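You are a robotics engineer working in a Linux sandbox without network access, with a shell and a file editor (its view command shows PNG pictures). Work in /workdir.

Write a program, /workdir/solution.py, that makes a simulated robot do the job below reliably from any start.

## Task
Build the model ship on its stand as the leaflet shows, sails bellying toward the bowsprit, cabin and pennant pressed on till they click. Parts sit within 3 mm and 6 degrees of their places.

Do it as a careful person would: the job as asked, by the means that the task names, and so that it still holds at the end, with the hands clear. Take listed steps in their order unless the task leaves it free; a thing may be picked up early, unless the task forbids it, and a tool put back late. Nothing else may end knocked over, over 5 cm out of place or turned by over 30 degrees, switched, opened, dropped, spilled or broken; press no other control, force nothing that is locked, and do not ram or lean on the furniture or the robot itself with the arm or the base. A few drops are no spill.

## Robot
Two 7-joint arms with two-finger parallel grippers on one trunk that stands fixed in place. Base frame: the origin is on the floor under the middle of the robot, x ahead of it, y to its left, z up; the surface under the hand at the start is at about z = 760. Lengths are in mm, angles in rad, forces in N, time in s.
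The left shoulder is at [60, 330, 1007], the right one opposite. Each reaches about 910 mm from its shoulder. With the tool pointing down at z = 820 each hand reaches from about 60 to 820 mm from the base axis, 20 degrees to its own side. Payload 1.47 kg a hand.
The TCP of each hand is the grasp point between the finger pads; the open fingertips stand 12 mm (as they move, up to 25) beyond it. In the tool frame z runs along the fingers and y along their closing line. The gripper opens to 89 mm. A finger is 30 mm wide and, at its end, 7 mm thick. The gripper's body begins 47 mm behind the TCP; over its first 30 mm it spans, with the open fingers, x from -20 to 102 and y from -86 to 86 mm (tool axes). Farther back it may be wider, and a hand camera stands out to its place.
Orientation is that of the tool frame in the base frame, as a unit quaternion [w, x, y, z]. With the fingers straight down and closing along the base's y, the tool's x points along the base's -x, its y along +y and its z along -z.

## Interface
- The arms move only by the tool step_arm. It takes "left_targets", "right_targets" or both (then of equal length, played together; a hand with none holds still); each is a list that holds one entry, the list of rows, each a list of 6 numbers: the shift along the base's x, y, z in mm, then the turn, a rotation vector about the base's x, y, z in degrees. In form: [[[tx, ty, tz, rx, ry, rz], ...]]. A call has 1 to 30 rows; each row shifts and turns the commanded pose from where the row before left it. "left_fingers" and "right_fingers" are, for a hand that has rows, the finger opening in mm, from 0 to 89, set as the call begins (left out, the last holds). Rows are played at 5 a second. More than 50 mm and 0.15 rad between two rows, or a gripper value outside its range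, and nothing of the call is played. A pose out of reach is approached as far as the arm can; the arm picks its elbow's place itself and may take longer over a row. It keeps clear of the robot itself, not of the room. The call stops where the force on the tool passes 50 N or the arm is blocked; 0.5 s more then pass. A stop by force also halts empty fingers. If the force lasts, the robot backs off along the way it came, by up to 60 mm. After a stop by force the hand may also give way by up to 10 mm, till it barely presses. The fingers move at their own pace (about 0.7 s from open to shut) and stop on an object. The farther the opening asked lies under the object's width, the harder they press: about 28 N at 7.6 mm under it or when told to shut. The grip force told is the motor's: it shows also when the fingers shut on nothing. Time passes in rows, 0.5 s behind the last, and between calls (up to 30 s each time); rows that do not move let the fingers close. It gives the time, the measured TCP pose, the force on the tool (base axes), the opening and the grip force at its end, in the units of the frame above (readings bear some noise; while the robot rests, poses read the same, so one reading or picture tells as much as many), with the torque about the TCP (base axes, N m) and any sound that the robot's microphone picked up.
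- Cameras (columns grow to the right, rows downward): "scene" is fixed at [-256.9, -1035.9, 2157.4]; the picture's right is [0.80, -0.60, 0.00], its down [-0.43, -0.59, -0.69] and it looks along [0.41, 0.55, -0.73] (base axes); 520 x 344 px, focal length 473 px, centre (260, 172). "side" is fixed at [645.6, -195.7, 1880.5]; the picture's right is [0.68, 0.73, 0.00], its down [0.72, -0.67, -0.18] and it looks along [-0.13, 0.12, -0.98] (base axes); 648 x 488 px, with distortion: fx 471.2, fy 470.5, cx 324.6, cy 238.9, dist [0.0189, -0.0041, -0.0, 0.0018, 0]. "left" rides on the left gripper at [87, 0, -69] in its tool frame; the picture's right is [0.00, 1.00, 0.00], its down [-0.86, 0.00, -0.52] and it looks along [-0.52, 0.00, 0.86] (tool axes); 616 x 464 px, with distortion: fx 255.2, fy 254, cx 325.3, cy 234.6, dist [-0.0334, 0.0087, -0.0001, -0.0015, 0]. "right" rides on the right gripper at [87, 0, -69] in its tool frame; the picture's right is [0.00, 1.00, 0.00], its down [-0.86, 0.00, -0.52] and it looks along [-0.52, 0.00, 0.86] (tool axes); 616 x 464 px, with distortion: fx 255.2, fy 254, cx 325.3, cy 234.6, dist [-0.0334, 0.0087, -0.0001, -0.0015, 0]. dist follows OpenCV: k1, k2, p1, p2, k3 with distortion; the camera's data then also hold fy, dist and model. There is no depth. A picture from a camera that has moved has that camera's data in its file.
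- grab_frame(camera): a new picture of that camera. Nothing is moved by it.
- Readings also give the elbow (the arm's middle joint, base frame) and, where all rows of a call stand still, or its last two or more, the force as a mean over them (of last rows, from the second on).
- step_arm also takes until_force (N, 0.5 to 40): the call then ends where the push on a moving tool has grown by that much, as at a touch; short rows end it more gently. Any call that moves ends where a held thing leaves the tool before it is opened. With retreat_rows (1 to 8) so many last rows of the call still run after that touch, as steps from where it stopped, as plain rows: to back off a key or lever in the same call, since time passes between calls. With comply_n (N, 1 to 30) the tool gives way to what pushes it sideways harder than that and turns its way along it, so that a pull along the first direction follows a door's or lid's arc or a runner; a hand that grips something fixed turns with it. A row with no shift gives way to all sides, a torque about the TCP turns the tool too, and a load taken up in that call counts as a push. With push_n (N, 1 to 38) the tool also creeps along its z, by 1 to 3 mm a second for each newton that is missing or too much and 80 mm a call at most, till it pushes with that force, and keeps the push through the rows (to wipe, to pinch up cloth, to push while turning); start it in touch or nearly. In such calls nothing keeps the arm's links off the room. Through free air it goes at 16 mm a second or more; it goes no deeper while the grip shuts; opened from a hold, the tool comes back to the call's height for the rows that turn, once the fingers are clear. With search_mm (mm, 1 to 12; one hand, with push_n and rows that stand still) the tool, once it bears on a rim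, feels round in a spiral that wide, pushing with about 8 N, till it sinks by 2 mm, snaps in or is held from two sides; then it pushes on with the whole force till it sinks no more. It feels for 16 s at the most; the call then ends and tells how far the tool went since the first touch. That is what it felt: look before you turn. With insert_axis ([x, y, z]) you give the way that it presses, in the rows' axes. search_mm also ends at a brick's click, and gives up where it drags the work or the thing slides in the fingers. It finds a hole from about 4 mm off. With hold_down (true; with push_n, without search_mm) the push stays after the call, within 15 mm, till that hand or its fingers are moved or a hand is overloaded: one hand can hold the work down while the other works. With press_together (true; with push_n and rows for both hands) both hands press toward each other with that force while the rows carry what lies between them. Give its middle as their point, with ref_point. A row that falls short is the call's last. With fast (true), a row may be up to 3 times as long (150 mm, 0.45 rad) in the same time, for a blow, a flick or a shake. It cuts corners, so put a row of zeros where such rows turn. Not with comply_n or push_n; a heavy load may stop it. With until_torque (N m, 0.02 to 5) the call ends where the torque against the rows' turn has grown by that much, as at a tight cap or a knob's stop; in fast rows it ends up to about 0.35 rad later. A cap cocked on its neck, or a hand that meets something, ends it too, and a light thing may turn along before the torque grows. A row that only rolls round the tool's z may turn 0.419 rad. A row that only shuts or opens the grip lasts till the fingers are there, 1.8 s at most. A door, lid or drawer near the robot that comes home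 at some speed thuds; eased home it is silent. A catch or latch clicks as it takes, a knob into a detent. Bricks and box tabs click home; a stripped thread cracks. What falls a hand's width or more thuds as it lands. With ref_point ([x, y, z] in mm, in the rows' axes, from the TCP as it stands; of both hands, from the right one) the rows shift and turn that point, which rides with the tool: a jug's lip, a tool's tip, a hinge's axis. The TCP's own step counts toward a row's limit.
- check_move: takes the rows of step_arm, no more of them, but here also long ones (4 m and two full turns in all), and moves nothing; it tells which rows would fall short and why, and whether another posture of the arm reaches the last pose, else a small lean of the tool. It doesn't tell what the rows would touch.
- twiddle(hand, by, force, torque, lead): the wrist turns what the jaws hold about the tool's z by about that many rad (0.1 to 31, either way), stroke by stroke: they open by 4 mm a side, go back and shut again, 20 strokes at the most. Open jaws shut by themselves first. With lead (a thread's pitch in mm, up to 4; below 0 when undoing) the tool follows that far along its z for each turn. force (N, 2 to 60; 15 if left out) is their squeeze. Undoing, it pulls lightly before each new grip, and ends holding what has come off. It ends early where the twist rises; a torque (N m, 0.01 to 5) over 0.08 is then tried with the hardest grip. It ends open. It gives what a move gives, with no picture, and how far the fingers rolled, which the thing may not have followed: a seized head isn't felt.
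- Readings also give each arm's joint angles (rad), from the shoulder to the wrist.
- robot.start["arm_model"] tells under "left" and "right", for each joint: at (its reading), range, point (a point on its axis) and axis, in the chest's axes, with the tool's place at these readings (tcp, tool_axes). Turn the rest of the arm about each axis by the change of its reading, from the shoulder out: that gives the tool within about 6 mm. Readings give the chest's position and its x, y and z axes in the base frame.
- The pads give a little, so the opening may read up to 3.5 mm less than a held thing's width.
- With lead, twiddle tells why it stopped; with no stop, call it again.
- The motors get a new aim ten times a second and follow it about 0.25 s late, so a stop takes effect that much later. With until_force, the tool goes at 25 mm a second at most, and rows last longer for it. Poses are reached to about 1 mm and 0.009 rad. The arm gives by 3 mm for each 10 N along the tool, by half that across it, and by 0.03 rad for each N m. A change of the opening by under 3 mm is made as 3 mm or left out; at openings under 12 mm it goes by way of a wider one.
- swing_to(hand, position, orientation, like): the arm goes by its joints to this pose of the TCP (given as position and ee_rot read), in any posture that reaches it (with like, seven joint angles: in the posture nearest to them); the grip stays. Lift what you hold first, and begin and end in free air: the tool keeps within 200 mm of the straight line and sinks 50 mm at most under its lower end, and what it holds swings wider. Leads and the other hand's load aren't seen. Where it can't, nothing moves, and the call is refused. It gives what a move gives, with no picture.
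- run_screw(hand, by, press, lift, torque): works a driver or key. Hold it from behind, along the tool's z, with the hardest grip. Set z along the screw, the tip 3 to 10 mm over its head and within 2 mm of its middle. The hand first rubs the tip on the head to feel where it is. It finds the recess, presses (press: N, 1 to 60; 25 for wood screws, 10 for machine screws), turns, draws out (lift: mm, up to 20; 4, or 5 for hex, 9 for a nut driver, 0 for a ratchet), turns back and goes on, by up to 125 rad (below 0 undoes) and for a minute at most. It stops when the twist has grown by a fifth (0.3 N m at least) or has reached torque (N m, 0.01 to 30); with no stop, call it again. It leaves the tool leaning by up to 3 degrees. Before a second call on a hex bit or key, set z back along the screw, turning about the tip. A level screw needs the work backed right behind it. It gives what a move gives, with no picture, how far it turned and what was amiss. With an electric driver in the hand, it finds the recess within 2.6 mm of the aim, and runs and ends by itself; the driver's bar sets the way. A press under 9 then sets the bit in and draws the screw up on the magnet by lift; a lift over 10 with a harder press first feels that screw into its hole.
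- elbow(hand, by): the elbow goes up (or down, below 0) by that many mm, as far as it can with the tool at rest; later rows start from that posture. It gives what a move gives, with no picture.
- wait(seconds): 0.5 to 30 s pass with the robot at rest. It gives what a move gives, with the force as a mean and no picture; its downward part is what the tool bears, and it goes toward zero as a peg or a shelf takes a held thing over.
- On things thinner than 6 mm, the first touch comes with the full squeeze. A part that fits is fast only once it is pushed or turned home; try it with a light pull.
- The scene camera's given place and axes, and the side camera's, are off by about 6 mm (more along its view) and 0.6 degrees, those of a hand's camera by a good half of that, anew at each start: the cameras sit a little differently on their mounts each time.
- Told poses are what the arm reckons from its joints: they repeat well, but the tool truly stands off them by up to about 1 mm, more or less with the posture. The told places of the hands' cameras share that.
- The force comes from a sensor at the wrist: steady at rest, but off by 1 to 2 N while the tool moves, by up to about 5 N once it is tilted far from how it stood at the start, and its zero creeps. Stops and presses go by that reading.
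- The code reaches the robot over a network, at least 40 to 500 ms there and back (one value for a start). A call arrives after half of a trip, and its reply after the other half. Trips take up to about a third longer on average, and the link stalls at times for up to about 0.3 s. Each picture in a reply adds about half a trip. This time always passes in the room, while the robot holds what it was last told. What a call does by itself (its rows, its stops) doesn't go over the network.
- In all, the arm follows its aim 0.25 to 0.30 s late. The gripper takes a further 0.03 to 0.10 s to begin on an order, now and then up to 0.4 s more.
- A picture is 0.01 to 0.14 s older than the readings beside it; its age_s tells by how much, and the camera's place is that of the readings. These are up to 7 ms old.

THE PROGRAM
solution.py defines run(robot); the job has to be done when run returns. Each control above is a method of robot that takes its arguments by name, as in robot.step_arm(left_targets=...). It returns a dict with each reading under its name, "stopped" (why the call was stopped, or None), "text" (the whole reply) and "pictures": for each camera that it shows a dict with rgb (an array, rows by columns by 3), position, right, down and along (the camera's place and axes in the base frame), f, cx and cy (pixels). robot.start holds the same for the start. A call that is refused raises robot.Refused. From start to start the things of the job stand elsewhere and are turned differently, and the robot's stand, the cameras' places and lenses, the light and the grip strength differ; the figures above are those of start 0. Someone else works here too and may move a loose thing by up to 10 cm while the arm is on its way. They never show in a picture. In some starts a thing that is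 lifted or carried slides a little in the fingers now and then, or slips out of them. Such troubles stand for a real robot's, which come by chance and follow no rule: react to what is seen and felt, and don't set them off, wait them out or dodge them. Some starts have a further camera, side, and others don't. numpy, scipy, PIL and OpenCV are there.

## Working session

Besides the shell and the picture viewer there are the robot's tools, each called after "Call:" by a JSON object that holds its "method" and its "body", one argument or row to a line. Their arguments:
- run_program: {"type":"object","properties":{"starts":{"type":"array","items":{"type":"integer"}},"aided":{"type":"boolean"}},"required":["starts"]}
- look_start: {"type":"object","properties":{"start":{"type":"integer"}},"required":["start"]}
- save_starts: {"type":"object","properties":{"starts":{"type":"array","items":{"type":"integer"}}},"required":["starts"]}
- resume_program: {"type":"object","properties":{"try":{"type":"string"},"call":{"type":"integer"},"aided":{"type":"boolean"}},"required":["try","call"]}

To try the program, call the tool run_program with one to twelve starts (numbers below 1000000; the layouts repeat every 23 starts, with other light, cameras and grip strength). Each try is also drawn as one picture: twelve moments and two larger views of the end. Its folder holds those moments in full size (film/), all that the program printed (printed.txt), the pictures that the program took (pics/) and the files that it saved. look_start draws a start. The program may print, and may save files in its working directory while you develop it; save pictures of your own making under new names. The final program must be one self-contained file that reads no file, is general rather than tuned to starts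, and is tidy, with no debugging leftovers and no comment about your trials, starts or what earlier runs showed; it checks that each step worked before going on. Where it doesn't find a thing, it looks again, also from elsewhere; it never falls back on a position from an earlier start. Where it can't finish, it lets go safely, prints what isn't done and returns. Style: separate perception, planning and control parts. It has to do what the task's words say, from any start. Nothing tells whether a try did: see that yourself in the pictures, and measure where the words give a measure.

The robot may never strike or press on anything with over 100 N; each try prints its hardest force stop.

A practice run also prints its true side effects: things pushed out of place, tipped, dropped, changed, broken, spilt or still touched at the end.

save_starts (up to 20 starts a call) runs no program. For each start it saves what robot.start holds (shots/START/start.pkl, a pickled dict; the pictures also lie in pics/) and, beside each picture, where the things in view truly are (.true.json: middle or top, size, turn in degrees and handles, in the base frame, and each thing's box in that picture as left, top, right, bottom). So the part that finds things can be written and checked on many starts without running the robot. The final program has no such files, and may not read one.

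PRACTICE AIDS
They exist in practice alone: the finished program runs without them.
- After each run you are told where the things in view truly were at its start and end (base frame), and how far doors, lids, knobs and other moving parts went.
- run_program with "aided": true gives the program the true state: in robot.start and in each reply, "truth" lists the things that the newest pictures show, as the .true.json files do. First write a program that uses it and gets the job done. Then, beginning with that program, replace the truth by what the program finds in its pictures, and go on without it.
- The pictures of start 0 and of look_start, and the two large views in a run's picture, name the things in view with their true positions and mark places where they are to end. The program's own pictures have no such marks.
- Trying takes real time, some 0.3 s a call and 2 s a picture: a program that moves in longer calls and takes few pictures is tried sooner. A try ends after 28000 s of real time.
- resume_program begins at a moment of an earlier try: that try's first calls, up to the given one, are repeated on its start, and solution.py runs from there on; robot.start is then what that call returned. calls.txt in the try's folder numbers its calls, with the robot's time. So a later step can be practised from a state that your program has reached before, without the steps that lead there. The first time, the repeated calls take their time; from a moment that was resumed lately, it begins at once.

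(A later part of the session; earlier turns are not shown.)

View /workdir/v/a.png

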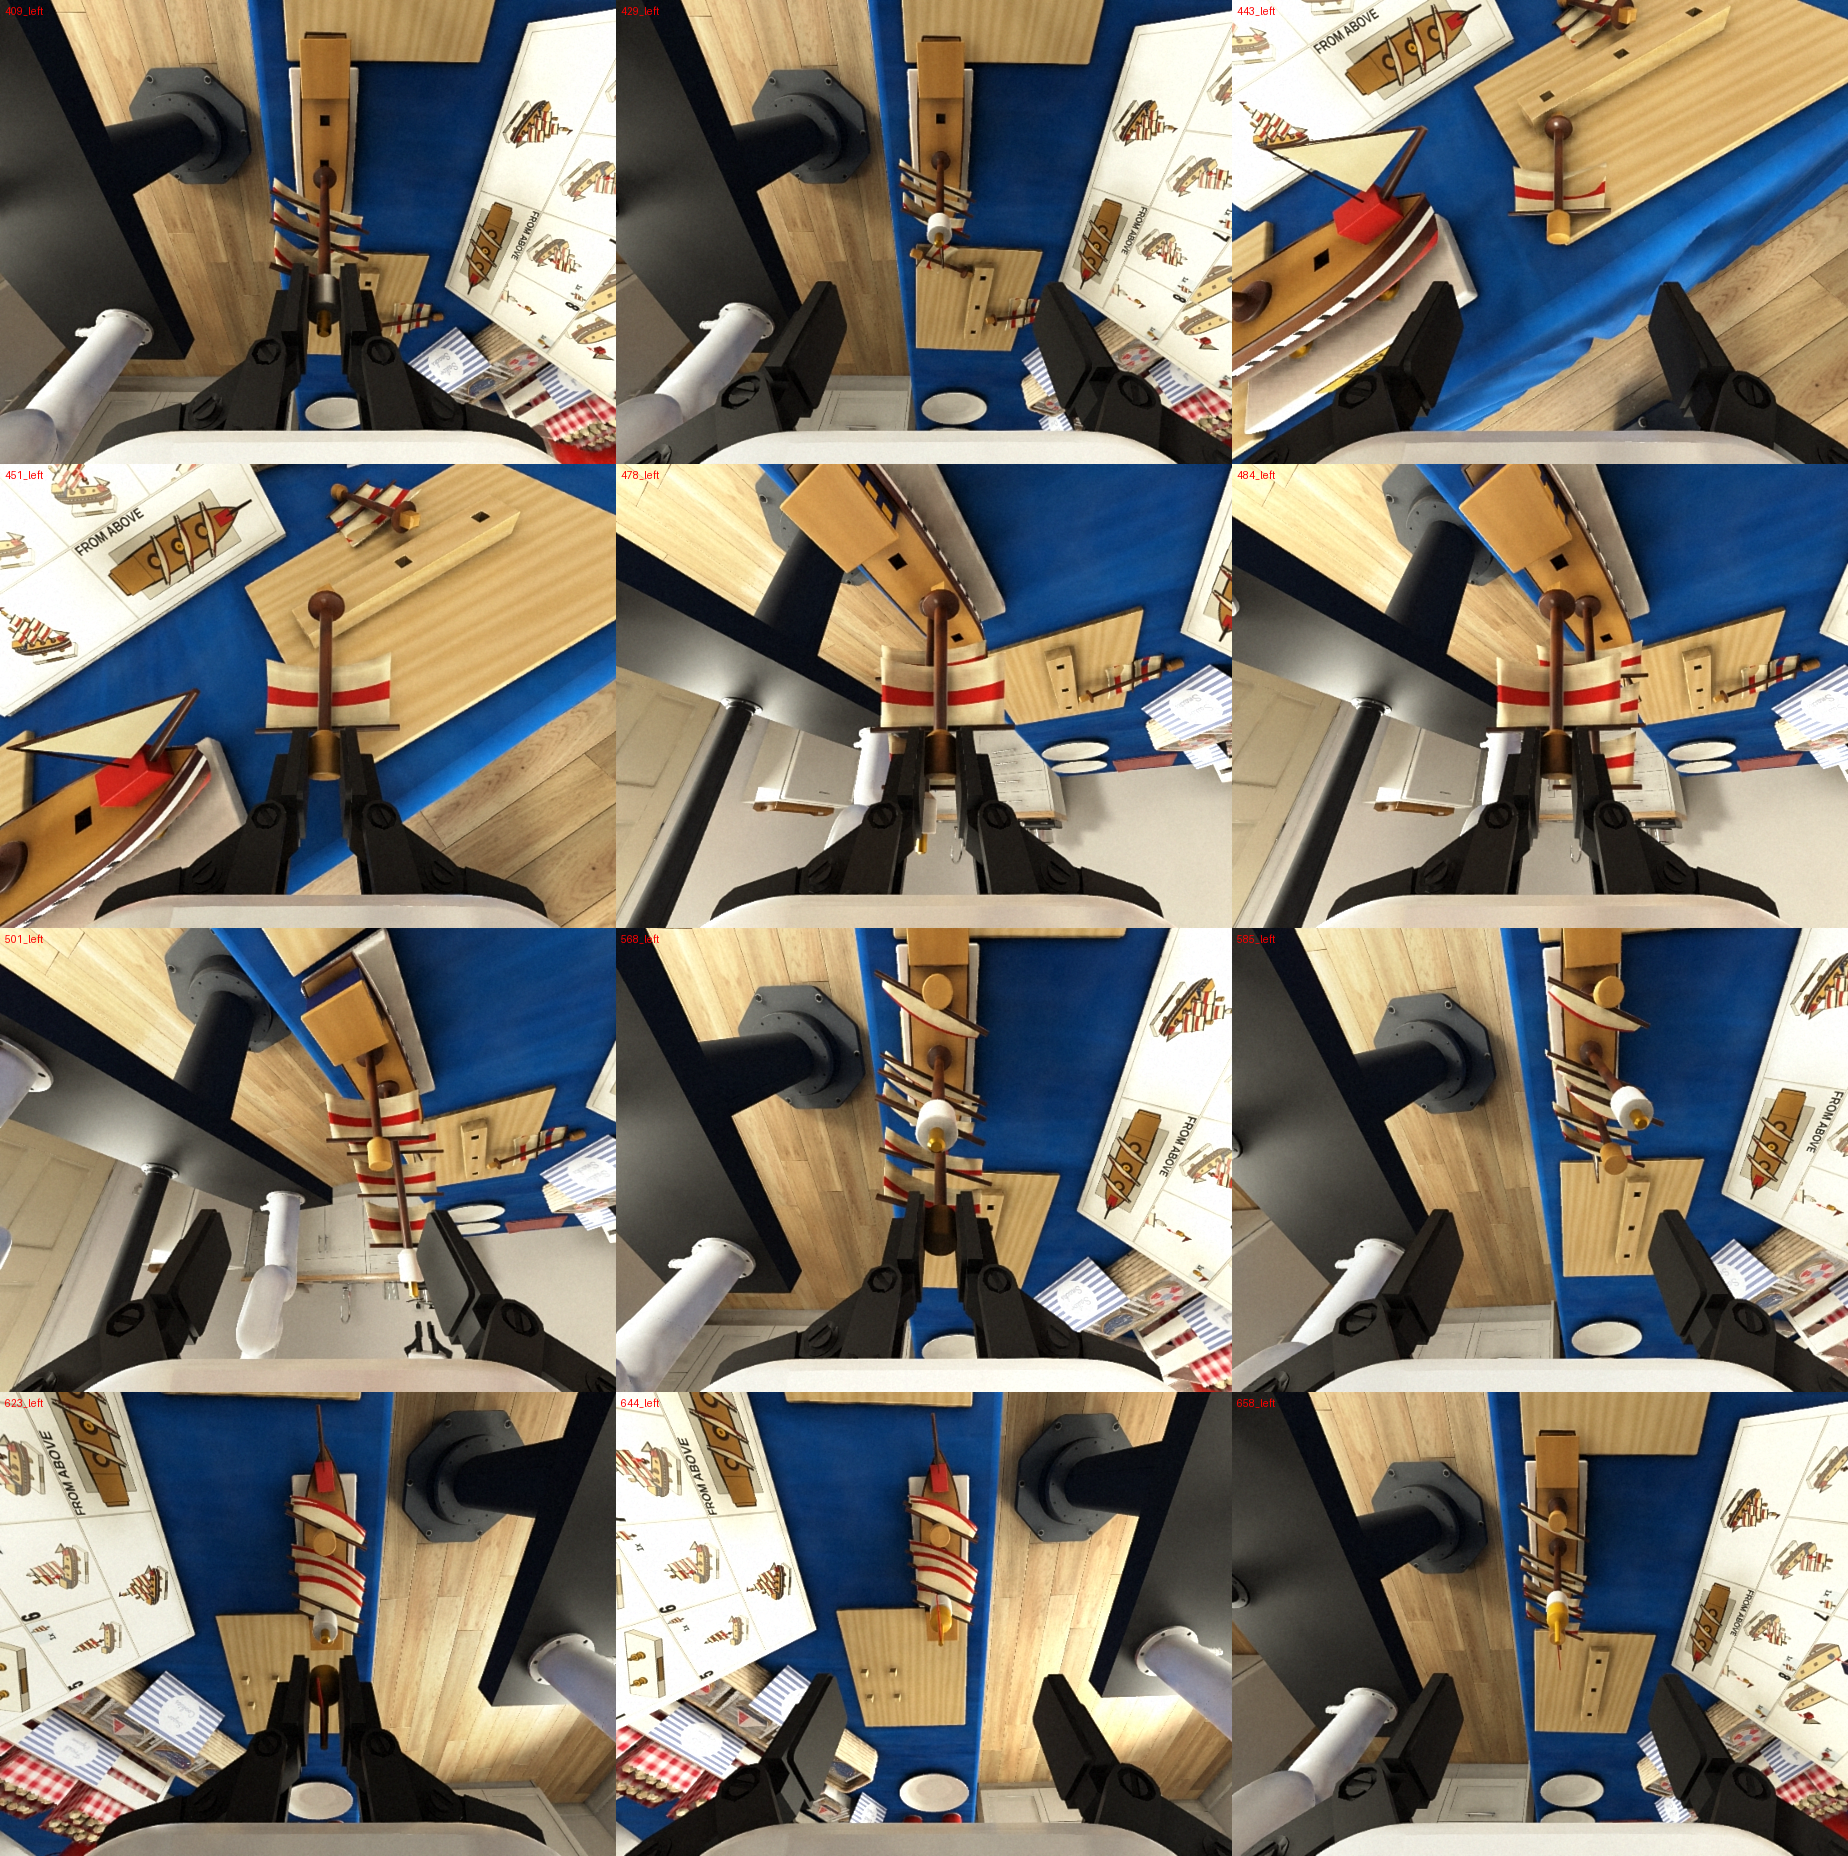

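```bash
cd /workdir && cat src/d_planning.py
```

```text
# ======================================================================================
# Planning
# ======================================================================================

DOWN = turn(Y, 180)
SIDES = {"left": 1, "right": -1}
OTHER = {"left": "right", "right": "left"}
# About how far the hand goes for a radian of each joint.
LEVERS = np.array([700, 700, 500, 500, 300, 400, 120])
# How far a hand stands back from a part, lifts it, and holds it over its place.
BACK_OFF, LIFT, HOVER = 65.0, 45.0, 28.0
# The room that a hand has at the ends of a swing, and on its way.
FREE_AIR, MARGIN = 24.0, 20.0
# The room that the ship and the hands' work on it take, about the stand.
SHIP_ROOM = obstacle(box(100, 42, (0, 20)), box(18, 72, (0, 60)), box((-125, 150), 45, (30, 300)))


class Setback(Exception):
    """Something did not go as planned."""


class Refusal(Setback):
    """The robot refused a call, and nothing moved."""


class Arm:
    """An arm's kinematics, for many postures at once."""

    def __init__(self, start, hand):
        model = start["arm_model"][hand]
        chest = pose_of(np.transpose(start["chest axes"]), start["chest position"])
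        self.zero = np.array(model["at"])
        self.low, self.high = np.transpose(model["range"]) + [[0.12], [-0.12]]
        self.low[3], self.high[3] = 0.55, 2.6
        self.points = carry(chest, model["point"])
        self.axes = unit(np.array(model["axis"]) @ chest[:3, :3].T)
        self.tool = chest @ pose_of(np.transpose(model["tool_axes"]), model["tcp"])
        self.parked = self.postures(shift(400, SIDES[hand] * 560, 1120) @ DOWN)[0][0]

    def forward(self, joints):
        """The tool's poses, and the points and directions of the joints' axes."""
        angles = np.atleast_2d(joints) - self.zero
        link = np.tile(np.eye(4), (len(angles), 1, 1))
        points, axes = np.empty((2, len(angles), 7, 3))
        for index, (point, axis) in enumerate(zip(self.points, self.axes)):
            points[:, index], axes[:, index] = link[:, :3, :3] @ point + link[:, :3, 3], link[:, :3, :3] @ axis
            cross, angle = np.cross(np.eye(3), axis), angles[:, index, None, None]
            bend = np.eye(3) + np.sin(angle) * cross + (1 - np.cos(angle)) * cross @ cross
            link[:, :3, :3] = link[:, :3, :3] @ bend
            link[:, :3, 3] = points[:, index] - link[:, :3, :3] @ point
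        return link @ self.tool, points, axes

    def tool_at(self, joints):
        return self.forward(joints)[0][0]

    def strain(self, joints):
        """How awkward postures are, and how that changes with each joint."""
        weights = np.array([0.15, 0.05, 0.5, 0, 0.05, 0, 0])
        over = np.maximum(joints - self.high + 0.45, 0) + np.minimum(joints - self.low - 0.45, 0)
        return (weights * joints ** 2 + 8 * over ** 2).sum(-1), weights * joints + 8 * over

    def solve(self, tools, joints, rounds=26, ease=0.2):
        """Postures near the given ones that put the tool at these poses, and whether they do."""
        tools, joints = np.reshape(tools, (-1, 4, 4)), np.array(joints, float, ndmin=2)
        for left in range(rounds, -1, -1):
            reached, points, axes = self.forward(joints)
            spin = Rotation.from_matrix(tools[:, :3, :3] @ reached[:, :3, :3].transpose(0, 2, 1)).as_rotvec()
            error = np.c_[(tools - reached)[:, :3, 3] / 300, spin]
            if not left:
                return joints, np.abs(error).max(1) < 0.003
            effect = np.concatenate([np.cross(axes, reached[:, None, :3, 3] - points) / 300, axes], 2)
            relief = -self.strain(joints)[1] * (ease if left > 6 else 0)
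            system = effect.transpose(0, 2, 1) @ effect + np.eye(6) * (0.003 if left > 6 else 1e-4)
            missing = error - np.einsum("nj,njk->nk", relief, effect)
            step = relief + (effect @ np.linalg.solve(system, missing[..., None]))[..., 0]
            joints = joints + step * np.minimum(1, 0.5 / (np.abs(step).max(1, keepdims=True) + 1e-9))
            if ease and left > 12:
                joints[:, 6] = (joints[:, 6] + np.pi) % (2 * np.pi) - np.pi
                joints[:, :6] = joints[:, :6].clip(self.low[:6], self.high[:6])
            else:
                joints = joints.clip(self.low, self.high)

    def postures(self, tools):
        """For each pose of the tool the easiest posture and its strain, which is endless out of reach."""
        tools = np.reshape(tools, (-1, 4, 4))
        wrists = carry(shift(*-self.points[0]), tools[:, :3, 3] - 200 * tools[:, :3, 2])
        seeds = np.tile([0, 0.3, 0, 1.5, 0, 1.2, 0], (3, len(tools), 1))
        seeds[..., 0] = np.arctan2(wrists[:, 1], wrists[:, 0]) * np.sign(self.axes[0, 2])
        seeds[..., 4] = np.array([0, -1.2, 1.2])[:, None]
        seeds, tools = seeds.reshape(-1, 7), np.tile(tools, (3, 1, 1))
        tool_axes = self.forward(seeds)[0][:, :3, :2]
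        roll = np.einsum("nij,ni->jn", tool_axes, tools[:, :3, 0])
        seeds[:, 6] = np.arctan2(roll[1], roll[0]) * np.sign(self.axes[6] @ self.tool[:3, 2])
        joints, reached = self.solve(tools, seeds)
        strains = np.where(reached, self.strain(joints)[0], np.inf).reshape(3, -1)
        return joints.reshape(3, -1, 7)[strains.argmin(0), np.arange(strains.shape[1])], strains.min(0)

    def follows(self, joints, tool):
        """Whether the arm gets from a posture to a nearby pose of the tool without a large change."""
        end, reached = self.solve(tool, joints, rounds=8, ease=0)
        return reached[0] and np.abs(end - joints).max() < 1.0

    def bones(self, joints):
        """The ends of the rods that stand for the arm's links."""
        return self.forward(joints)[1][0, [1, 2, 3, 4, 6]]


def gap(one, other, limit):
    """How far apart two bodies in the room are, as far as that is under the limit."""
    relative = inverse(one.pose) @ other.pose
    apart = np.linalg.norm(carry(relative, other.shape.centre) - one.shape.centre)
    if apart > one.shape.radius + other.shape.radius + limit:
        return limit
    limit = one.shape.nearest(carry(relative, other.shape.wire), limit)
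    return limit if limit <= 0 else other.shape.nearest(carry(inverse(relative), one.shape.wire), limit)


def clearance(bodies, obstacles, limit):
    for body, other in itertools.product(bodies, obstacles):
        limit = gap(body, other, limit)
        if limit <= 0:
            break
    return limit


def lowest(body):
    return carry(body.pose, body.shape.corners)[:, 2].min()


def backed(tool, distance):
    return tool @ shift(z=-distance)


def raised(pose, height):
    return shift(z=height) @ pose


@dataclass(eq=False)
class Grasp:
    """The tool's pose in a part's frame. A firm grasp suits putting the part on."""
    pose: np.ndarray
    width: float
    opening: float
    cost: float
    firm: bool

    def approach(self, part_pose, distances=(0, 20, 40, BACK_OFF)):
        """The open gripper on its way to the part."""
        return [Body(gripper(self.opening), backed(part_pose @ self.pose, distance)) for distance in distances]

    def suits(self, name):
        """Whether the gripper meets the part with its pads alone, and only where it is meant to."""
        part = Body(SOLIDS[name], np.eye(4))
        return (clearance(self.approach(part.pose, (0, 25)), [part], 2) > 0.8
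                and gap(Body(gripper(self.width + 3), self.pose), part, 2) > 0.3)


@dataclass
class Pinch:
    """A place where a part can be gripped.

    The fingers close along a line through the point, and come from the way, pitched about that line
    by so many degrees at most. Their tips pass the point by depth. Where the part is round, both
    directions may be spun about its upright axis. The point may be off the pads' middle by play,
    and the fingers come wider than the part by spare.
    """
    point: tuple
    closing: np.ndarray
    way: np.ndarray
    width: float
    depth: float
    pitch: float
    cost: float = 0.0
    firm: bool = False
    spare: float = 14.0
    round: bool = False
    play: float = 11.0

    def grasp(self, spin, pitch, side, offset, depth, spare):
        """The grasp with the point off the pads' middle by offset, toward their leading corner."""
        closing, way = carry(turn(Z, spin), [self.closing, self.way])
        along = carry(turn(closing, pitch), way)
        axes = np.c_[np.cross(side * closing, along), side * closing, along]
        place = self.point + axes @ (offset * (-1 if axes[:, 0] @ way > 0 else 1), 0, depth - fingertip(self.width))
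        cost = (self.cost + 0.06 * abs(offset) + 0.3 * (self.depth - depth) + 0.8 * min(abs(pitch) / 45, 1.5) ** 2
                + 3 * (1 - spare / self.spare))
        firm = self.firm and abs(pitch) <= 55
        return Grasp(pose_of(axes, place), self.width, min(self.width + spare, OPEN), cost, firm)

    def usual_grasps(self):
        pitches = [pitch for pitch in (0, 15, 30, 45, 60, 90, 120, 150, 180) if pitch <= self.pitch]
        pitches = sorted({*pitches, *np.negative(pitches)})
        for spin, pitch, side in itertools.product(range(0, 180, 30) if self.round else (0,), pitches, (1, -1)):
            for offset in (0, 8) if pitch else (0,):
                yield self.grasp(spin, pitch, side, offset, self.depth, self.spare)

    def random_grasp(self, pose, random):
        """Any grasp here; on a round part that lies, the closing line is about level."""
        spin = random.uniform(0, 180) * self.round
        if self.round and lean(pose) > 40:
            steepest = np.arctan2(pose[2, 1], pose[2, 0]) - np.arctan2(self.closing[1], self.closing[0])
            spin = np.degrees(steepest) + random.normal(90, 3)
        return self.grasp(spin, random.uniform(-1, 1) * self.pitch, random.choice((1, -1)),
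                          random.uniform(-1, 1) * self.play, random.uniform(0.55, 1) * self.depth,
                          random.choice((self.spare, 6)))


def pinches_of(name):
    if name == "stand":
        yield Pinch((0, 0, 10), Y, -Z, 84, 6, 30, firm=True)
        yield Pinch((0, 0, 9), Z, Y, 18.6, 25, 180, 3)
    elif name == "hull":
        for x in (-10, -70, 50):
            yield Pinch((x, 0, 37), Y, -Z, 55, 16, 180, abs(x + 10) / 30, firm=x == -10, spare=18)
            yield Pinch((x, 0, 29), Y, Z, 55.5, 7, 45, 2 + abs(x + 10) / 30, spare=18)
            yield Pinch((x + 30, 0, 22), Z, Y, 44.5, 8, 180, 2 + abs(x + 10) / 30, spare=24)
    elif name == "cabin":
        for closing, width in ((Y, 44.7), (X, 47.1)):
            yield Pinch((0, 0, 21), closing, -Z, width, 13, 180, firm=True, spare=18)
            yield Pinch((0, 0, 4), closing, Z, width - 3, 5, 45, 2, spare=18)
        for way in (X, Y, -X, -Y):
            yield Pinch(13 * (Z - way), Z, way, 25.9, 5, 45, 2)
    elif name == "bowsprit":
        spar = unit(np.array([0.92, 0, 0.38]))
        yield Pinch((1, 0, 10), Y, -Z, 17.7, 6.5, 180, firm=True)
        yield Pinch((-4, 0, 8), Z, Y, 16.5, 5, 180, 2)
        for side in (1, -1):
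            yield Pinch((2, side * 10.5, 8), Z, unit(-X - side * Y), 16.5, 0, 0, 2, play=1)
        yield Pinch((42, 0, 22.3), Y, -spar, 4.4, 5, 180, 3)
        yield Pinch((42, 0, 22.3), np.cross(spar, Y), -spar, 4.4, 5, 180, 3)
    elif name == "pennant":
        yield Pinch((0, 0, 7.5), Y, -Z, 14.8, 5.5, 180, firm=True, spare=12, round=True)
        yield Pinch((0, 0, 3), Y, Z, 14.8, 5, 45, 1, spare=12, round=True)
        for depth, pitch, cost in ((7, 180, 2.5), (2, 45, 3)):
            yield Pinch((0, 0, 30), Y, -Z, 3.2, depth, pitch, cost, firm=True, spare=12)
    else:
        for depth, pitch, cost in ((10, 15, 0), (7.5, 120, 0.2)):
            yield Pinch((0, 0, MAST_HEIGHTS[name] - 9), Y, -Z, 16, depth, pitch, cost, firm=True, spare=12, round=True)
        # Fingers that come square to the shaft's foot would jam between collar and sail, so these come aslant.
        for way in [carry(turn(Z, BRACE + roll), X) for roll in range(-30, 31, 15)]:
            yield Pinch((0, 0, 32.4), np.cross(Z, way), unit(way + 0.6 * Z), 7.6, 0, 0, play=2)
        for closing in (X, Y):
            yield Pinch((0, 0, -10), closing, Z, 10.1, 8, 120, 2)
        yield Pinch((0, 0, 1.4), Y, Z, 24.1, 6, 120, 3, round=True)
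        for yard, _, _ in SAILS[name][:2]:
            yield Pinch((0, 0, yard - 21), carry(turn(Z, BRACE), Y), carry(turn(Z, BRACE), X), 7.2, 3, 0, 3.5)


@lru_cache(maxsize=None)
def grasps_of(name):
    return [grasp for pinch in pinches_of(name) for grasp in pinch.usual_grasps() if grasp.suits(name)]


def layings_of(name):
    """The attitudes in which a part can be laid down, with their drawbacks."""
    if name in MAST_HOLES:
        return [(turn(Y, pitch) @ turn(Z, spin - BRACE), abs(pitch - 90) / 5 + spin / 90)
                for pitch in (90, 68) for spin in (0, 180)]
    sides, ends, over = [turn(X, 90), turn(X, -90)], [turn(Y, -90), turn(Y, 90)], [turn(X, 180)]
    tumbled = {"stand": [], "hull": sides + over, "cabin": sides + ends + over,
               "bowsprit": sides + ends[:1], "pennant": sides}
    return [(UPRIGHT, 0)] + [(attitude, 3) for attitude in tumbled[name]]


def goals_of(name, goal):
    """The poses that are as good as a part's goal: the cabin is the same both ways round."""
    return [goal, goal @ turn(Z, 180)] if name == "cabin" else [goal]


def ship_up_to(name, berth):
    """The poses of the parts before this one on a ship at the berth, and this part's own."""
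    poses = {"stand": berth}
    for other in ORDER[1:ORDER.index(name) + 1]:
        poses[other] = poses[BASES[other]] @ SEATS[other]
    return poses, poses.pop(name)


def pokes(point):
    """Poses of the shut gripper in which its lowest corner is just over a point."""
    tips = gripper(0).corners
    for spin, pitch, roll in itertools.product(range(0, 360, 45), (0, 15, 30, 45), (0, -20, 20)):
        attitude = turn(Z, spin) @ turn(Y, pitch) @ turn(X, roll) @ DOWN
        for tool in (attitude, attitude @ turn(Z, 180)) if pitch else (attitude,):
            corners = carry(tool, tips)
            touching = corners[corners[:, 2] < corners[:, 2].min() + 0.5].mean(0)
            yield Grasp(shift(*point + 2 * Z - touching) @ tool, 0, 0, pitch / 45 + abs(roll) / 20, False)


@dataclass
class Option:
    """A way for a hand to have a part that is at a given pose."""
    hand: str
    grasp: Grasp
    joints: np.ndarray
    cost: float


@dataclass
class Meeting:
    """A handover: the giver's tool pose and posture, and how the other hand takes the part."""
    tool: np.ndarray
    joints: np.ndarray
    taking: Option


@dataclass
class Plan:
    """How to fetch a part: by which picking, and with which handover if it needs one."""
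    cost: float = np.inf
    picking: Option = None
    meeting: Meeting = None


@dataclass
class Layby:
    """How to lay a held part down, and its pose then."""
    cost: float = np.inf
    option: Option = None
    pose: np.ndarray = None


class Planner:
    """Chooses grasps, places and paths from what the scene holds and where the arms are.
< truncated lines 326-523 >
...grasp for grasp in grasps if grasp.firm]
        return self.options(goal, firm, self.obstacles(name), DEPTHS[name] + HOVER, hands)

    def pickings(self, name, tries=0):
        """The ways to pick a part up with its usual grasps, and with so many random ones."""
        pose, pinches, grasps = self.scene.parts[name].pose, list(pinches_of(name)), list(grasps_of(name))
        for pinch in pinches:
            extra = self.from_above(pose, [pinch.random_grasp(pose, self.random) for _ in range(tries // len(pinches))])
            grasps += itertools.islice((grasp for grasp in extra if grasp.suits(name)), tries // 50)
        return self.options(pose, grasps, self.obstacles(name), LIFT)

    def mending(self, name, hands):
        """The best way to grip a built part where it sits, such that the hand can bring it to its seat."""
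        fitting = [option.grasp for option in self.mountings(name, self.scene.seat(name), grasps_of(name), hands)]
        options = self.mountings(name, self.scene.parts[name].pose, dict.fromkeys(fitting), hands)
        if not options:
            raise Setback(f"there is no way to get at the {name}")
        return options[0]

    def pressing(self, hand, point):
        """The best way for a hand to press on a point, well clear of the other arm."""
        obstacles = self.surroundings(hand)
        options = self.options(np.eye(4), list(pokes(point)), obstacles, 30, [hand])
        if not options:
            raise Setback("there is no way to press on the ship")
        rooms = [clearance(option.grasp.approach(np.eye(4)), obstacles[-3:], 30) for option in options]
        return options[np.argmin([option.cost - 0.1 * room for option, room in zip(options, rooms)])]

    def escapes(self, name):
        """Level shifts that would take a part into the open, the best first."""
        part, middle = self.scene.parts[name], self.scene.middle(name)
        foot = lowest(part)
        walls = [body for body in self.obstacles(name) if carry(body.pose, body.shape.corners)[:, 2].max() > foot + 4]

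        def merit(step):
            way = [Body(part.shape, shift(*share * step) @ part.pose) for share in (0.15, 0.4, 0.7, 1)]
            rooms, end = [clearance([body], walls, 15) for body in way], middle + step
            openness = min(body.shape.nearest(carry(inverse(body.pose), [end + 70 * Z]), 120) for body in walls)
            over_edge = max(self.scene.front + 45 - end[0], 0)
            returns = sum(np.linalg.norm(end - nook) < 25 for nook in self.nooks)
            drawbacks = 100 * (min(rooms) <= 0) + 5 * over_edge + 60 * returns + np.linalg.norm(step) / 5
            return sum(rooms) + openness - drawbacks

        steps = [carry(turn(Z, angle), length * X) for angle in range(0, 360, 15) for length in (30, 60, 100)]
        return sorted(steps, key=lambda step: self.random.uniform(0, 10) - merit(step))

    def shoving(self, name):
        """How to push a part into the open: where the shut fingertips start, and their shift."""
        part, obstacles, tips = self.scene.parts[name], self.obstacles(name), gripper(0)
        bulk = carry(part.pose, part.shape.bulk)
        through = list(pokes(np.r_[bulk[:2], self.scene.ground(bulk) + 1]))
        self.nooks.append(self.scene.middle(name))
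        for step in self.escapes(name)[:40]:
            starts = []
            for poke in self.random.choice(through, 40):
                for back in range(10, 160, 5):
                    start = replace(poke, pose=shift(*-back * unit(step)) @ poke.pose)
                    if gap(Body(tips, start.pose), part, 4) >= 4:
                        break
                way = [Body(tips, shift(*share * step) @ start.pose) for share in np.linspace(0, 1, 6)]
                if clearance(way, obstacles, 2) >= 2:
                    starts.append(start)
            for option in self.options(np.eye(4), starts, obstacles + [part], 30):
                if self.arms[option.hand].follows(option.joints, shift(*step) @ option.grasp.pose):
                    return option, step
        raise Setback(f"there is no way to move the {name}")

    def fetching(self, name, goal, efforts=(0, 3000, 15000)):
        """The best plan to bring a resting part to its goal. The worse the plans, the more grasps are tried."""
        plans = [Plan()]
        for tries in efforts:
            pickings = self.pickings(name, tries)
            plans += [Plan(picking.cost + mounting.cost, picking) for end in goals_of(name, goal)
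                      for mounting in self.mountings(name, end, dict.fromkeys(picking.grasp for picking in pickings))
                      for picking in pickings if picking.grasp is mounting.grasp and picking.hand == mounting.hand]
            if not any(plan.cost < 5 for plan in plans):
                plans.append(self.handover(name, goal, pickings))
            if any(plan.cost < (13 if tries else 7) for plan in plans):
                break
        return min(plans, key=lambda plan: plan.cost)

    def handover(self, name, goal, holdings):
        """The plan with the best of the holdings from which the other hand can take the part to its goal."""
        mountings = self.mountings(name, goal, grasps_of(name))
        pairs = [(holding, mounting) for holding in holdings for mounting in mountings
                 if holding.hand != mounting.hand and holding.grasp.pose[:3, 2] @ mounting.grasp.pose[:3, 2] < 0.6]
        roomy = []
        for holding, mounting in sorted(pairs, key=lambda pair: pair[0].cost + pair[1].cost)[:3000]:
            giver, taker = ([Body(gripper(grasp.width), grasp.pose), *grasp.approach(np.eye(4))]
                            for grasp in (holding.grasp, mounting.grasp))
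            if (room := clearance(giver[1:], taker[:1], clearance(giver[:1], taker, 8))) > 3:
                roomy.append((holding.cost + mounting.cost + 3 + 0.5 * (8 - room), holding, mounting))
            if len(roomy) > 60:
                break
        for cost, holding, mounting in sorted(roomy, key=lambda way: way[0])[:9]:
            if meeting := self.meeting(name, holding, mounting, goal):
                return Plan(cost, holding, meeting)
        return Plan()

    def meeting(self, name, giving, taking, goal):
        """Where two hands can both have a part, low over the table."""
        ways = [option.grasp.pose[:3, 2] for option in (giving, taking)]
        toward = unit(ways[0] - ways[1]) * -SIDES[giving.hand]
        up = unit(-ways[0] - ways[1] + 0.01 * giving.grasp.pose[:3, 0])
        up = unit(up - (up @ toward) * toward)
        level = pose_of(np.array([np.cross(toward, up), toward, up])) @ shift(*-SHAPES[name].centre)
        random, front, middle = self.random, self.scene.front, self.scene.centre
        space = (front + 70, middle - 330, 850), (self.scene.back - 60, middle + 330, 990)
        poses = np.array([shift(*random.uniform(*space)) @ turn(Z, random.normal() * 25)
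                          @ turn(Y, random.uniform(-50, 10)) @ turn(X, random.normal() * 15) @ level
                          for _ in range(400)])
        (giver_joints, giver_strains), (taker_joints, taker_strains) = (
            self.arms[option.hand].postures(poses @ option.grasp.pose) for option in (giving, taking))
        middles = poses[:, :3] @ np.r_[SHAPES[name].centre, 1]
        over_ship = np.linalg.norm((middles - self.scene.parts["stand"].pose[:3, 3])[:, :2] / (150, 260), axis=1) < 1
        near_edge = np.maximum(front + 130 - middles[:, 0], 0) / 40
        ends = self.arms[giving.hand].tool_at(giving.joints), goal
        travel = sum(np.linalg.norm((middles - end[:3, 3])[:, :2], axis=1) for end in ends)
        costs = giver_strains + taker_strains + (middles[:, 2] - TABLE) / 60 + near_edge + 3 * over_ship + travel / 250
        obstacles = self.obstacles(name)
        for index in np.argsort(costs)[:min(80, np.isfinite(costs).sum())]:
            pose, giver, taker = poses[index], giver_joints[index], taker_joints[index]
            hands = [option.grasp.approach(pose, (0, 1.3 * BACK_OFF)) for option in (giving, taking)]
            if (clearance(hands[0] + hands[1] + [Body(SHAPES[name], pose)], obstacles, 30) >= 30
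                    and self.arm_clearance(giving.hand, giver, obstacles + hands[1], 30) >= 30
                    and self.arm_clearance(taking.hand, taker,
                                           obstacles + hands[0] + [self.links(giving.hand, giver)], 30) >= 30
                    and self.arms[giving.hand].follows(giver, hands[0][1].pose)
                    and self.arms[taking.hand].follows(taker, hands[1][1].pose)):
                return Meeting(pose @ giving.grasp.pose, giver, replace(taking, joints=taker))
        return None

    # ---- places

    def covers(self, name):
        """The loose parts that lie on a part."""
        part = self.scene.parts[name]

        def caught(lower, upper):
            lifted = [Body(lower.shape, raised(lower.pose, height)) for height in (10, 16, 24, 34, LIFT)]
            return -sum(gap(body, upper, 2) for body in lifted)

        return [other for other in self.scene.loose(name)
                if caught(part, self.scene.parts[other]) > max(caught(self.scene.parts[other], part), -8)]

    def intruders(self, berth):
        """The loose parts that lie in the room that the ship needs."""
        room = Body(SHIP_ROOM, berth)
        return [name for name in self.scene.loose("stand") if gap(room, self.scene.parts[name], 3) < 3]

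    def cornered(self, berth):
        """The loose parts that the growing ship would keep the hands from."""
        def effort(name, tries):
            return min([option.cost for option in self.pickings(name, tries)], default=np.inf)

        found = []
        for name in self.scene.loose("stand"):
            with self.scene.supposing(ship_up_to(name, berth)[0]):
                later = effort(name, 0)
                later = effort(name, 3000) if later > 6 else later
            if later > 6 and effort(name, 3000) < later - 3:
                found.append(name)
        return found

    def berth(self):
        """A pose for the stand between the boards, where both arms reach the ship and parts lie clear of it."""
        poses = np.array([shift(x, y, TABLE) @ turn(Z, -90) for x in self.scene.front + np.arange(60, 180, 20)
                          for y in self.scene.centre + np.arange(-60, 61, 10)])
        tops = [raised(poses, 310) @ turn(Z, yaw) @ turn(X, pitch) @ DOWN for yaw, pitch in ((0, 15), (180, -15))]
        strains = [np.minimum(*(self.arms[hand].postures(top)[1] for top in tops)).clip(0, 4) for hand in HANDS]
        fits = np.array([clearance([Body(SHAPES["stand"], pose)], self.scene.fixtures[1:], 8) for pose in poses])
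        room = np.array([clearance([Body(SHIP_ROOM, pose)], self.scene.resting("stand"), 50) for pose in poses])
        return poses[np.argmin(strains[0] + 0.5 * strains[1] + 0.04 * (50 - room) + 20 * (room < 5) + 20 * (8 - fits))]

    def layings(self, name, grasp):
        """The attitudes in which a part can be laid down from a grasp, each with its drawback and with how far
        the part must drop for the fingertips to stay off the ground."""
        found = []
        for attitude, drawback in layings_of(name):
            tool = attitude @ grasp.pose
            drop = lowest(Body(SHAPES[name], attitude)) - lowest(Body(gripper(grasp.opening), tool))
            if tool[2, 2] < -0.3 and drop < 5:
                found.append((attitude, drawback, max(drop + 1.5, 0)))
        return found

    def spots(self, name, held, laying, berth):
        """The easiest ways for a hand to lay its part down in an attitude."""
        attitude, drawback, drop = laying
        shape, scene, random, found = SHAPES[name], self.scene, self.random, []
        obstacles = scene.fixtures[3:] + scene.resting(name) + [Body(SHIP_ROOM, berth)] * (name != "stand")
        region = (scene.front + 5, scene.centre - 550), (scene.back, scene.centre + 520)
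        poses = np.array([shift(*random.uniform(*region)) @ turn(Z, random.uniform(-180, 180)) @ attitude
                          for _ in range(600)])
        points = shape.corners @ poses[:, :3, :3].transpose(0, 2, 1) + poses[:, None, :3, 3]
        grounds = scene.ground(points)
        poses[:, 2, 3] += grounds.max(1) - points[..., 2].min(1) + drop
        strains = self.arms[held.hand].postures(poses @ held.grasp.pose)[1]
        nearby = np.hstack([scene.ground(points + offset) for offset in box(15, 15, (0,))])
        rims = np.ptp(nearby, axis=1) + np.ptp(grounds, axis=1)
        costs = drawback + drop / 2 + rims / 4.5 - np.minimum(points[..., 0].min(1) - scene.front, 50) / 25
        for index in np.flatnonzero((strains < 2) & within(points, region).all(1))[:50]:
            body = Body(shape, poses[index])
            if (near := clearance([body], obstacles, 40)) > 5:
                cost = costs[index] - near / 20 - clearance([body], obstacles[-1:], 100) / 50
                found += [Layby(cost + option.cost, option, body.pose)
                          for option in self.options(body.pose, [held.grasp], self.obstacles(name), HOVER, [held.hand])]
        return sorted(found, key=lambda layby: layby.cost)[:4]

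    def scope(self, name, grasp):
        """The directions in a part that can point up when it is laid down from a grasp."""
        return tuple(tuple(attitude[2, :3].round()) for attitude, _, _ in self.layings(name, grasp))

    def layby(self, name, held, berth):
        """How and where to lay a part down, so that it can be fetched when it is due, or else be turned over."""
        before, goal = ship_up_to(name, berth)
        laybys = [layby for laying in self.layings(name, held.grasp) for layby in self.spots(name, held, laying, berth)]
        best = Layby()
        for layby in sorted(laybys, key=lambda layby: layby.cost):
            if layby.cost + 2 < best.cost:
                with self.scene.supposing({**before, name: layby.pose}):
                    scope = {up for picking in self.pickings(name) for up in self.scope(name, picking.grasp)}
                    layby.cost += min(self.fetching(name, goal, [0]).cost, 80 - 7 * len(scope))
                best = min(best, layby, key=lambda layby: layby.cost)
        return best

    def relay(self, name, berth):
        """The picking after which a part can best be laid down elsewhere, if there is one."""
        plans, kinds = [Plan()], Counter()
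        for tries in (3000, 15000):
            for picking in self.pickings(name, tries):
                kinds[kind := self.scope(name, picking.grasp)] += 1
                if kinds[kind] < 3:
                    plans.append(Plan(picking.cost + self.layby(name, picking, berth).cost, picking))
                    if plans[-1].cost < 35:
                        return picking
        return min(plans, key=lambda plan: plan.cost).picking
```

```bash
cd /workdir && cat lib.py | head -80; cat dv.py; cat rs.py; cat dev_tail.py
```

```text
import glob as _g, os as _os
for _f in sorted(_g.glob('/workdir/src/*.py')): exec(compile(open(_f).read(),_f,'exec'))
import pickle,time
from vw import tile
np.set_printoptions(precision=2,suppress=True,linewidth=170)
def qpose(p): return pose_of(p[1],p[0])
def mkviews(S,cams=None):
    cams=cams or {h:Camera(h,s,qpose(s[h+'_pose'])) for s in S[::-1] for h in [s['cam']]}
    V=[View(cams[s['cam']],s['rgb'],{h:qpose(s[h+'_pose']) for h in HANDS},{h:s[h+'_w'] for h in HANDS}) for s in S]
    return V,cams
def overlay(view,bodies,z=3,box=None,scenery=(),outl=None,txt=None,size=None,draw=True,gamma=0.8,hands=False):
    present=list(bodies)+list(scenery)+hands_in(view)
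    if hands: bodies=list(bodies)+[b for b in present[-2:] if b.hand==view.hand]
    O=[Outline(view,b,[o for o in present if o is not b],spacing=2.0) for b in bodies]
    for o in O: o.match(2)
    if box is None:
        px=np.vstack([view.pixels(carry(b.seen_from(view),b.shape.corners)) for b in bodies[:1]]); px=np.clip(px,0,view.size)
        box=np.r_[px.min(0)-8,px.max(0)+8]
    x0,y0,x1,y1=box
    if size:
        z=min(size[0]/(x1-x0),size[1]/(y1-y0)); cx,cy=(x0+x1)/2,(y0+y1)/2; x0,x1=cx-size[0]/z/2,cx+size[0]/z/2; y0,y1=cy-size[1]/z/2,cy+size[1]/z/2
    M=np.array([[-z,0,z*x1],[0,-z,z*y1]],float)
    im=cv2.warpAffine(view.image,M,(int(round((x1-x0)*z)),int(round((y1-y0)*z))),flags=cv2.INTER_CUBIC)
    im=(255*(im.clip(0,255)/255)**gamma).astype(np.uint8)
    if draw:
      for o in O:
        if not len(o.points): continue
        px=view.pixels(carry(o.body.seen_from(view),o.points)); q=px@M[:,:2].T+M[:,2]
        for p,a in zip(q,o.agreement()): cv2.circle(im,(int(p[0]*8),int(p[1]*8)),8,(0,255,0) if a>0.4 else (255,0,255),-1,cv2.LINE_AA,3)
    if txt is not None: cv2.putText(im,str(txt),(4,18),0,0.55,(0,255,255),2)
    return im
def tpose(t,name):
    "upright pose from truth"
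    sh=SHAPES[name]; return shift(*t['centre'])@turn(Z,t['yaw'])@shift(*-sh.centre)
TN={'stand':'ship stand','hull':'ship hull','cabin':'stern cabin','bowsprit':'bowsprit','pennant':'pennant cap','tall mast':'tall mast','middle mast':'middle mast','short mast':'short mast'}
def quality(O,body=None):
    a=np.concatenate([o.agreement() for o in O if body is None or o.body is body]+[[]]); return (round(a.mean(),2) if len(a) else 0),len(a)
"viewing dev runs"
from lib import *
import glob
def devrun(r,s=None):
    f=glob.glob(f'/workdir/runs/{r}_start{"*" if s is None else s}/dev.pkl')[0]; return pickle.load(open(f,'rb'))
def getview(D,i,cams=None):
    v=D['views'][i]; p=cv2.imdecode(v['png'],1)[:,:,::-1].copy(); h=v['hand']; st=D['start']; c=Camera(h,st['pictures'][h],pose_of(Rotation.from_quat(np.roll(st[h+'_ee_rot'],-1)).as_matrix(),st[h+'_position']))
    if cams is None:
        L=[f['cams'] for f in D['fits'] if f['call']>=v['call']] or [f['cams'] for f in D['fits']][-1:]
        cams=L[0] if L else None
    if cams: c.error,c.gain,c.certainty=cams[v['hand']]
    V=View(c,p,v['tools'],v['openings']); V.index=i; return V
def bodies(d): return {n:Body(SHAPES[n],P,h) for n,(P,h) in d.items()}
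def fitpics(D,k,names=None,size=(400,330),which=None):
    F=D['fits'][k]; B=bodies({**F['before'],**F['after']}); names=names or [n for n in (F['built'] if F['kind']=='locate_ship' else F['names']) if n in B]; ims=[]
    for j,(i,st) in enumerate(zip(F['views'],F['strays'])):
        if which is not None and j not in which and j-len(F['views']) not in which: continue
        v=getview(D,i,F['cams']); v.stray=st
        ims.append(overlay(v,[B[n] for n in names],size=size,scenery=[b for n,b in B.items() if n not in names],txt='f%d v%d'%(k,i)))
    return ims
def raw(D,i,box=None,z=1):
    im=cv2.imdecode(D['views'][i]['png'],1)[::-1,::-1,::-1]
    if box: im=im[box[1]:box[3],box[0]:box[2]]
    im=cv2.resize(np.ascontiguousarray(im),None,fx=z,fy=z,interpolation=cv2.INTER_CUBIC); im=(255*(im/255.)**0.8).astype(np.uint8); cv2.putText(im,'v%d'%i,(4,18),0,0.55,(0,255,255),2); return im
"restores a dev run's state for offline planning"
from dv import *
import mock
def restore(r,s,call=None,D=None):
    D=D or devrun(r,s); k=max(c for c in D['states'] if call is None or c<=call); S=D['states'][k]
    rob=mock.MockRobot(0); rob.start=D['start']; rob.arms={h:Arm(rob.start,h) for h in HANDS}
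    b=Builder(rob); b.rig.readings.update(S['readings']); b.rig.aims={h:b.rig.tool(h) for h in HANDS}
    rob.q={h:b.rig.joints(h) for h in HANDS}; rob.w={h:b.rig.opening(h) for h in HANDS}
    sc=b.scene; sc.furnish([Body(SHAPES['board'],P) for P in S['boards']],S['back']); b.berth=S['berth']; sc.built=list(S['built']); sc.lost=dict(S['lost'])
    sc.parts.update(bodies(S['parts'])); b.grasps={n:Grasp(**g) for n,g in S['grasps'].items()}; b.planner.tried=list(S['tried']); b.clicked,b.presses,b.misses,b.moves=S['book']
    for h,c in S['cams'].items(): cam=b.rig.cameras[h]; cam.error,cam.gain=c[:2]
    print('state',k,S['step']); return b,D
def show(o): return '<%s w%.0f at%s z%s y%s c%.1f>'%(o.hand,o.grasp.width,o.grasp.pose[:3,3].round(),o.grasp.pose[:3,2],o.grasp.pose[:3,1],o.cost)

# ---------------------------------------------------------------- development only
import time as _time, pickle as _pickle, traceback as _tb, builtins as _b
np.set_printoptions(precision=1, suppress=True, linewidth=200)
_CAP=1400; PATIENCE=8
_LOG=[]; _FITS=[]; _VIEWS=[]; _N=[0]; _T=[0.0]; _DEPTH=[0]; _TRUTH={}; _STATES={}; _B=[None]; _START={}
def _log(*a): _LOG.append('%3d %5.0f '%(_N[0],_T[0])+' '*_DEPTH[0]+' '.join(str(x) for x in a))
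def print(*a): _log('PRINT',*a); _b.print(*a)
_call=Rig.call
def _c(self,control,**k):
    _N[0]+=1
    if _N[0]>_CAP: raise SystemExit('call cap')
    try: r=_call(self,control,**k)
    except Setback as e: _log('REFUSED',e); raise
    _T[0]=r.get('time',_T[0])
    for t in r.get('truth') or []: _TRUTH.setdefault(_N[0],{})[t['name']]=t
    if control not in('grab_frame','wait') or 'heard' in r:
        h=k.get('hand') or ('left' if 'left_targets' in k else 'right' if 'right_targets' in k else None)
        extra={a:b for a,b in k.items() if 'targets' not in a and a not in('hand','position','orientation','like')}
        odd={a:b for a,b in r.items() if not a.startswith(('left','right','chest','stopped')) and a not in('time','text','stopped','pictures','truth')}
        hs=[h] if h else HANDS
        _log('.',control[:5],*[x for h in hs for x in(h[0].upper(),np.array(self.readings[h+'_position']),'F',self.force(h),'w',self.opening(h))],extra or '',odd or '',(r['stopped'] or '').replace('the force on the tool changed by as much as was asked','TOUCH')[15:70],
             'q off %.2f'%abs(self.joints(h)-k['like']).max() if control=='swing_to' and abs(self.joints(h)-k['like']).max()>0.1 else '')
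    return r
Rig.call=_c
_vi=View.__init__
def _v(self,camera,rgb,tools,openings):
    _vi(self,camera,rgb,tools,openings); self.index=len(_VIEWS)
    _VIEWS.append(dict(png=cv2.imencode('.png',rgb[:,:,::-1])[1],hand=self.hand,tools=tools,openings=openings,call=_N[0]))
View.__init__=_v
def _dump(parts): return {n:(b.pose.copy(),b.hand) for n,b in parts.items()}
def _cams(): return {h:(c.error,c.gain,None) for h,c in _B[0].rig.cameras.items()}
_Q=[]
_ex=examine
def examine(*a,**k):
    r=_ex(*a,**k); _Q.append(r); return r
def _see(name):
    f=getattr(Scene,name)
    def g(self,*a,**k):
        views=next(x for x in a if isinstance(x,list)); before=_dump(self.parts); t=_time.process_time(); _Q.clear(); built=list(self.built); r=f(self,*a,**k); after=_dump(self.parts)
        names=[x for x in a if isinstance(x,str)] or (['stand'] if name=='locate_ship' else [])
        if name=='measure': names=list(r); after.update({n:(s.body.pose.copy(),s.body.hand) for n,s in r.items()}); q=' '.join('q%.2f/%d'%(s.share,s.count) for s in r.values()); names=names+['stand']
        elif name=='sight':
            q='q0 %.2f best %.2f/%d n%d'%(_Q[0].share if _Q else 0,r.share,r.count,len(_Q))
            if r.body: after[names[0]]=(r.body.pose.copy(),None)
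        elif _Q: s=best_of(_Q); q='q0 %.2f best %.2f/%d n%d'%(_Q[0].share,s.share,s.count,len(_Q))
        else: q=''
        if name=='review_mast' and len(_Q)<2: return r
        _FITS.append(dict(views=[v.index for v in views],before=before,after=after,names=names,built=built,strays=[v.stray for v in views],cams=_cams(),call=_N[0],kind=name))
        d=['%s %s'%(n,step_between(before[n][0],after[n][0])*[1,1,1,57,57,57] if n in before and n in after and before[n][1]==after[n][1] else (_show(after[n][0]),round(lean(after[n][0]))) if n in after else None) for n in names]
        _log('FIT%d'%(len(_FITS)-1),name,'v%s'%str([v.index for v in views]).replace(' ',''),r if name.startswith(('loc','tra')) else '',q,*d,'%.0fs'%(_time.process_time()-t) if _time.process_time()-t>2 else ''); return r
    setattr(Scene,name,g)
for _n in 'sight locate_ship track measure review_mast'.split(): _see(_n)
_ju=Scene.judge
def _j(self,name,views):
    r=_ju(self,name,views); F=_FITS[-1]['after']; _log('JUDGE',name,r,'off seat',step_between(np.eye(4),inverse(F[BASES[name]][0]@SEATS[name])@F[name][0])*[1,1,1,57,57,57]); return r
Scene.judge=_j
def _show(x):
    if isinstance(x,Option): return '<%s w%.0f at%s z%s y%s c%.1f>'%(x.hand,x.grasp.width,x.grasp.pose[:3,3].round(),x.grasp.pose[:3,2],x.grasp.pose[:3,1],x.cost)
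    if isinstance(x,np.ndarray) and x.shape==(4,4): return '%s h%.0f'%(x[:3,3].round(),heading(x))
    return x if isinstance(x,(str,int,float)) else ''
def _trace(cls,name):
    f=getattr(cls,name)
    def g(self,*a,**k):
        if cls is Planner:
            t=_time.process_time(); r=f(self,*a,**k)
            if _time.process_time()-t>2: _log(name,_show(a[0]),'%.0fs'%(_time.process_time()-t))
            return r
        _B[0]=self; sc=self.scene
        _log(name.upper(),*[_show(x) for x in a]); _DEPTH[0]+=1
        _STATES.setdefault(_N[0],dict(step=name,parts=_dump(sc.parts),lost=dict(sc.lost),built=list(sc.built),boards=[b.pose for b in sc.boards],back=sc.back,berth=self.berth,
             grasps={n:vars(x).copy() for n,x in self.grasps.items()},cams=_cams(),readings={k:x for k,x in self.rig.readings.items() if k not in('pictures','truth','text')},tried=list(self.planner.tried),
             book=[self.clicked.copy(),self.presses.copy(),self.misses.copy(),self.moves.copy()]))
        try: return f(self,*a,**k)
        except Setback as e:
            if not hasattr(e,'seen'): e.seen=1; _log('RAISED',e,[x.name for x in _tb.extract_tb(e.__traceback__)][1:])
            raise
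        finally: _DEPTH[0]-=1
    setattr(cls,name,g)
for _n in 'survey take set_down put_on place_stand line_up insert release find look_at find_ship recover poke make_fast inspect lay_aside shove finish straighten'.split(): _trace(Builder,_n)
for _n in 'fetching handover path layby relay cornered shoving'.split(): _trace(Planner,_n)
_run=run
def run(robot):
    _START.update({k:v for k,v in robot.start.items() if k!='pictures'},pictures={h:robot.start['pictures'][h] for h in HANDS} if set(HANDS)<=set(robot.start.get('pictures') or {}) else {})
    try: _run(robot)
    except BaseException: _log(_tb.format_exc()); _b.print(_tb.format_exc()[-600:])
    finally:
        _log('cpu %.0f'%_time.process_time(),'MB',__import__('resource').getrusage(0).ru_maxrss//1000)
        open('log.txt','w').write('\n'.join(_LOG)+'\n'); _pickle.dump(dict(fits=_FITS,views=_VIEWS,truth=_TRUTH,states=_STATES,start=_START),open('dev.pkl','wb'))
```

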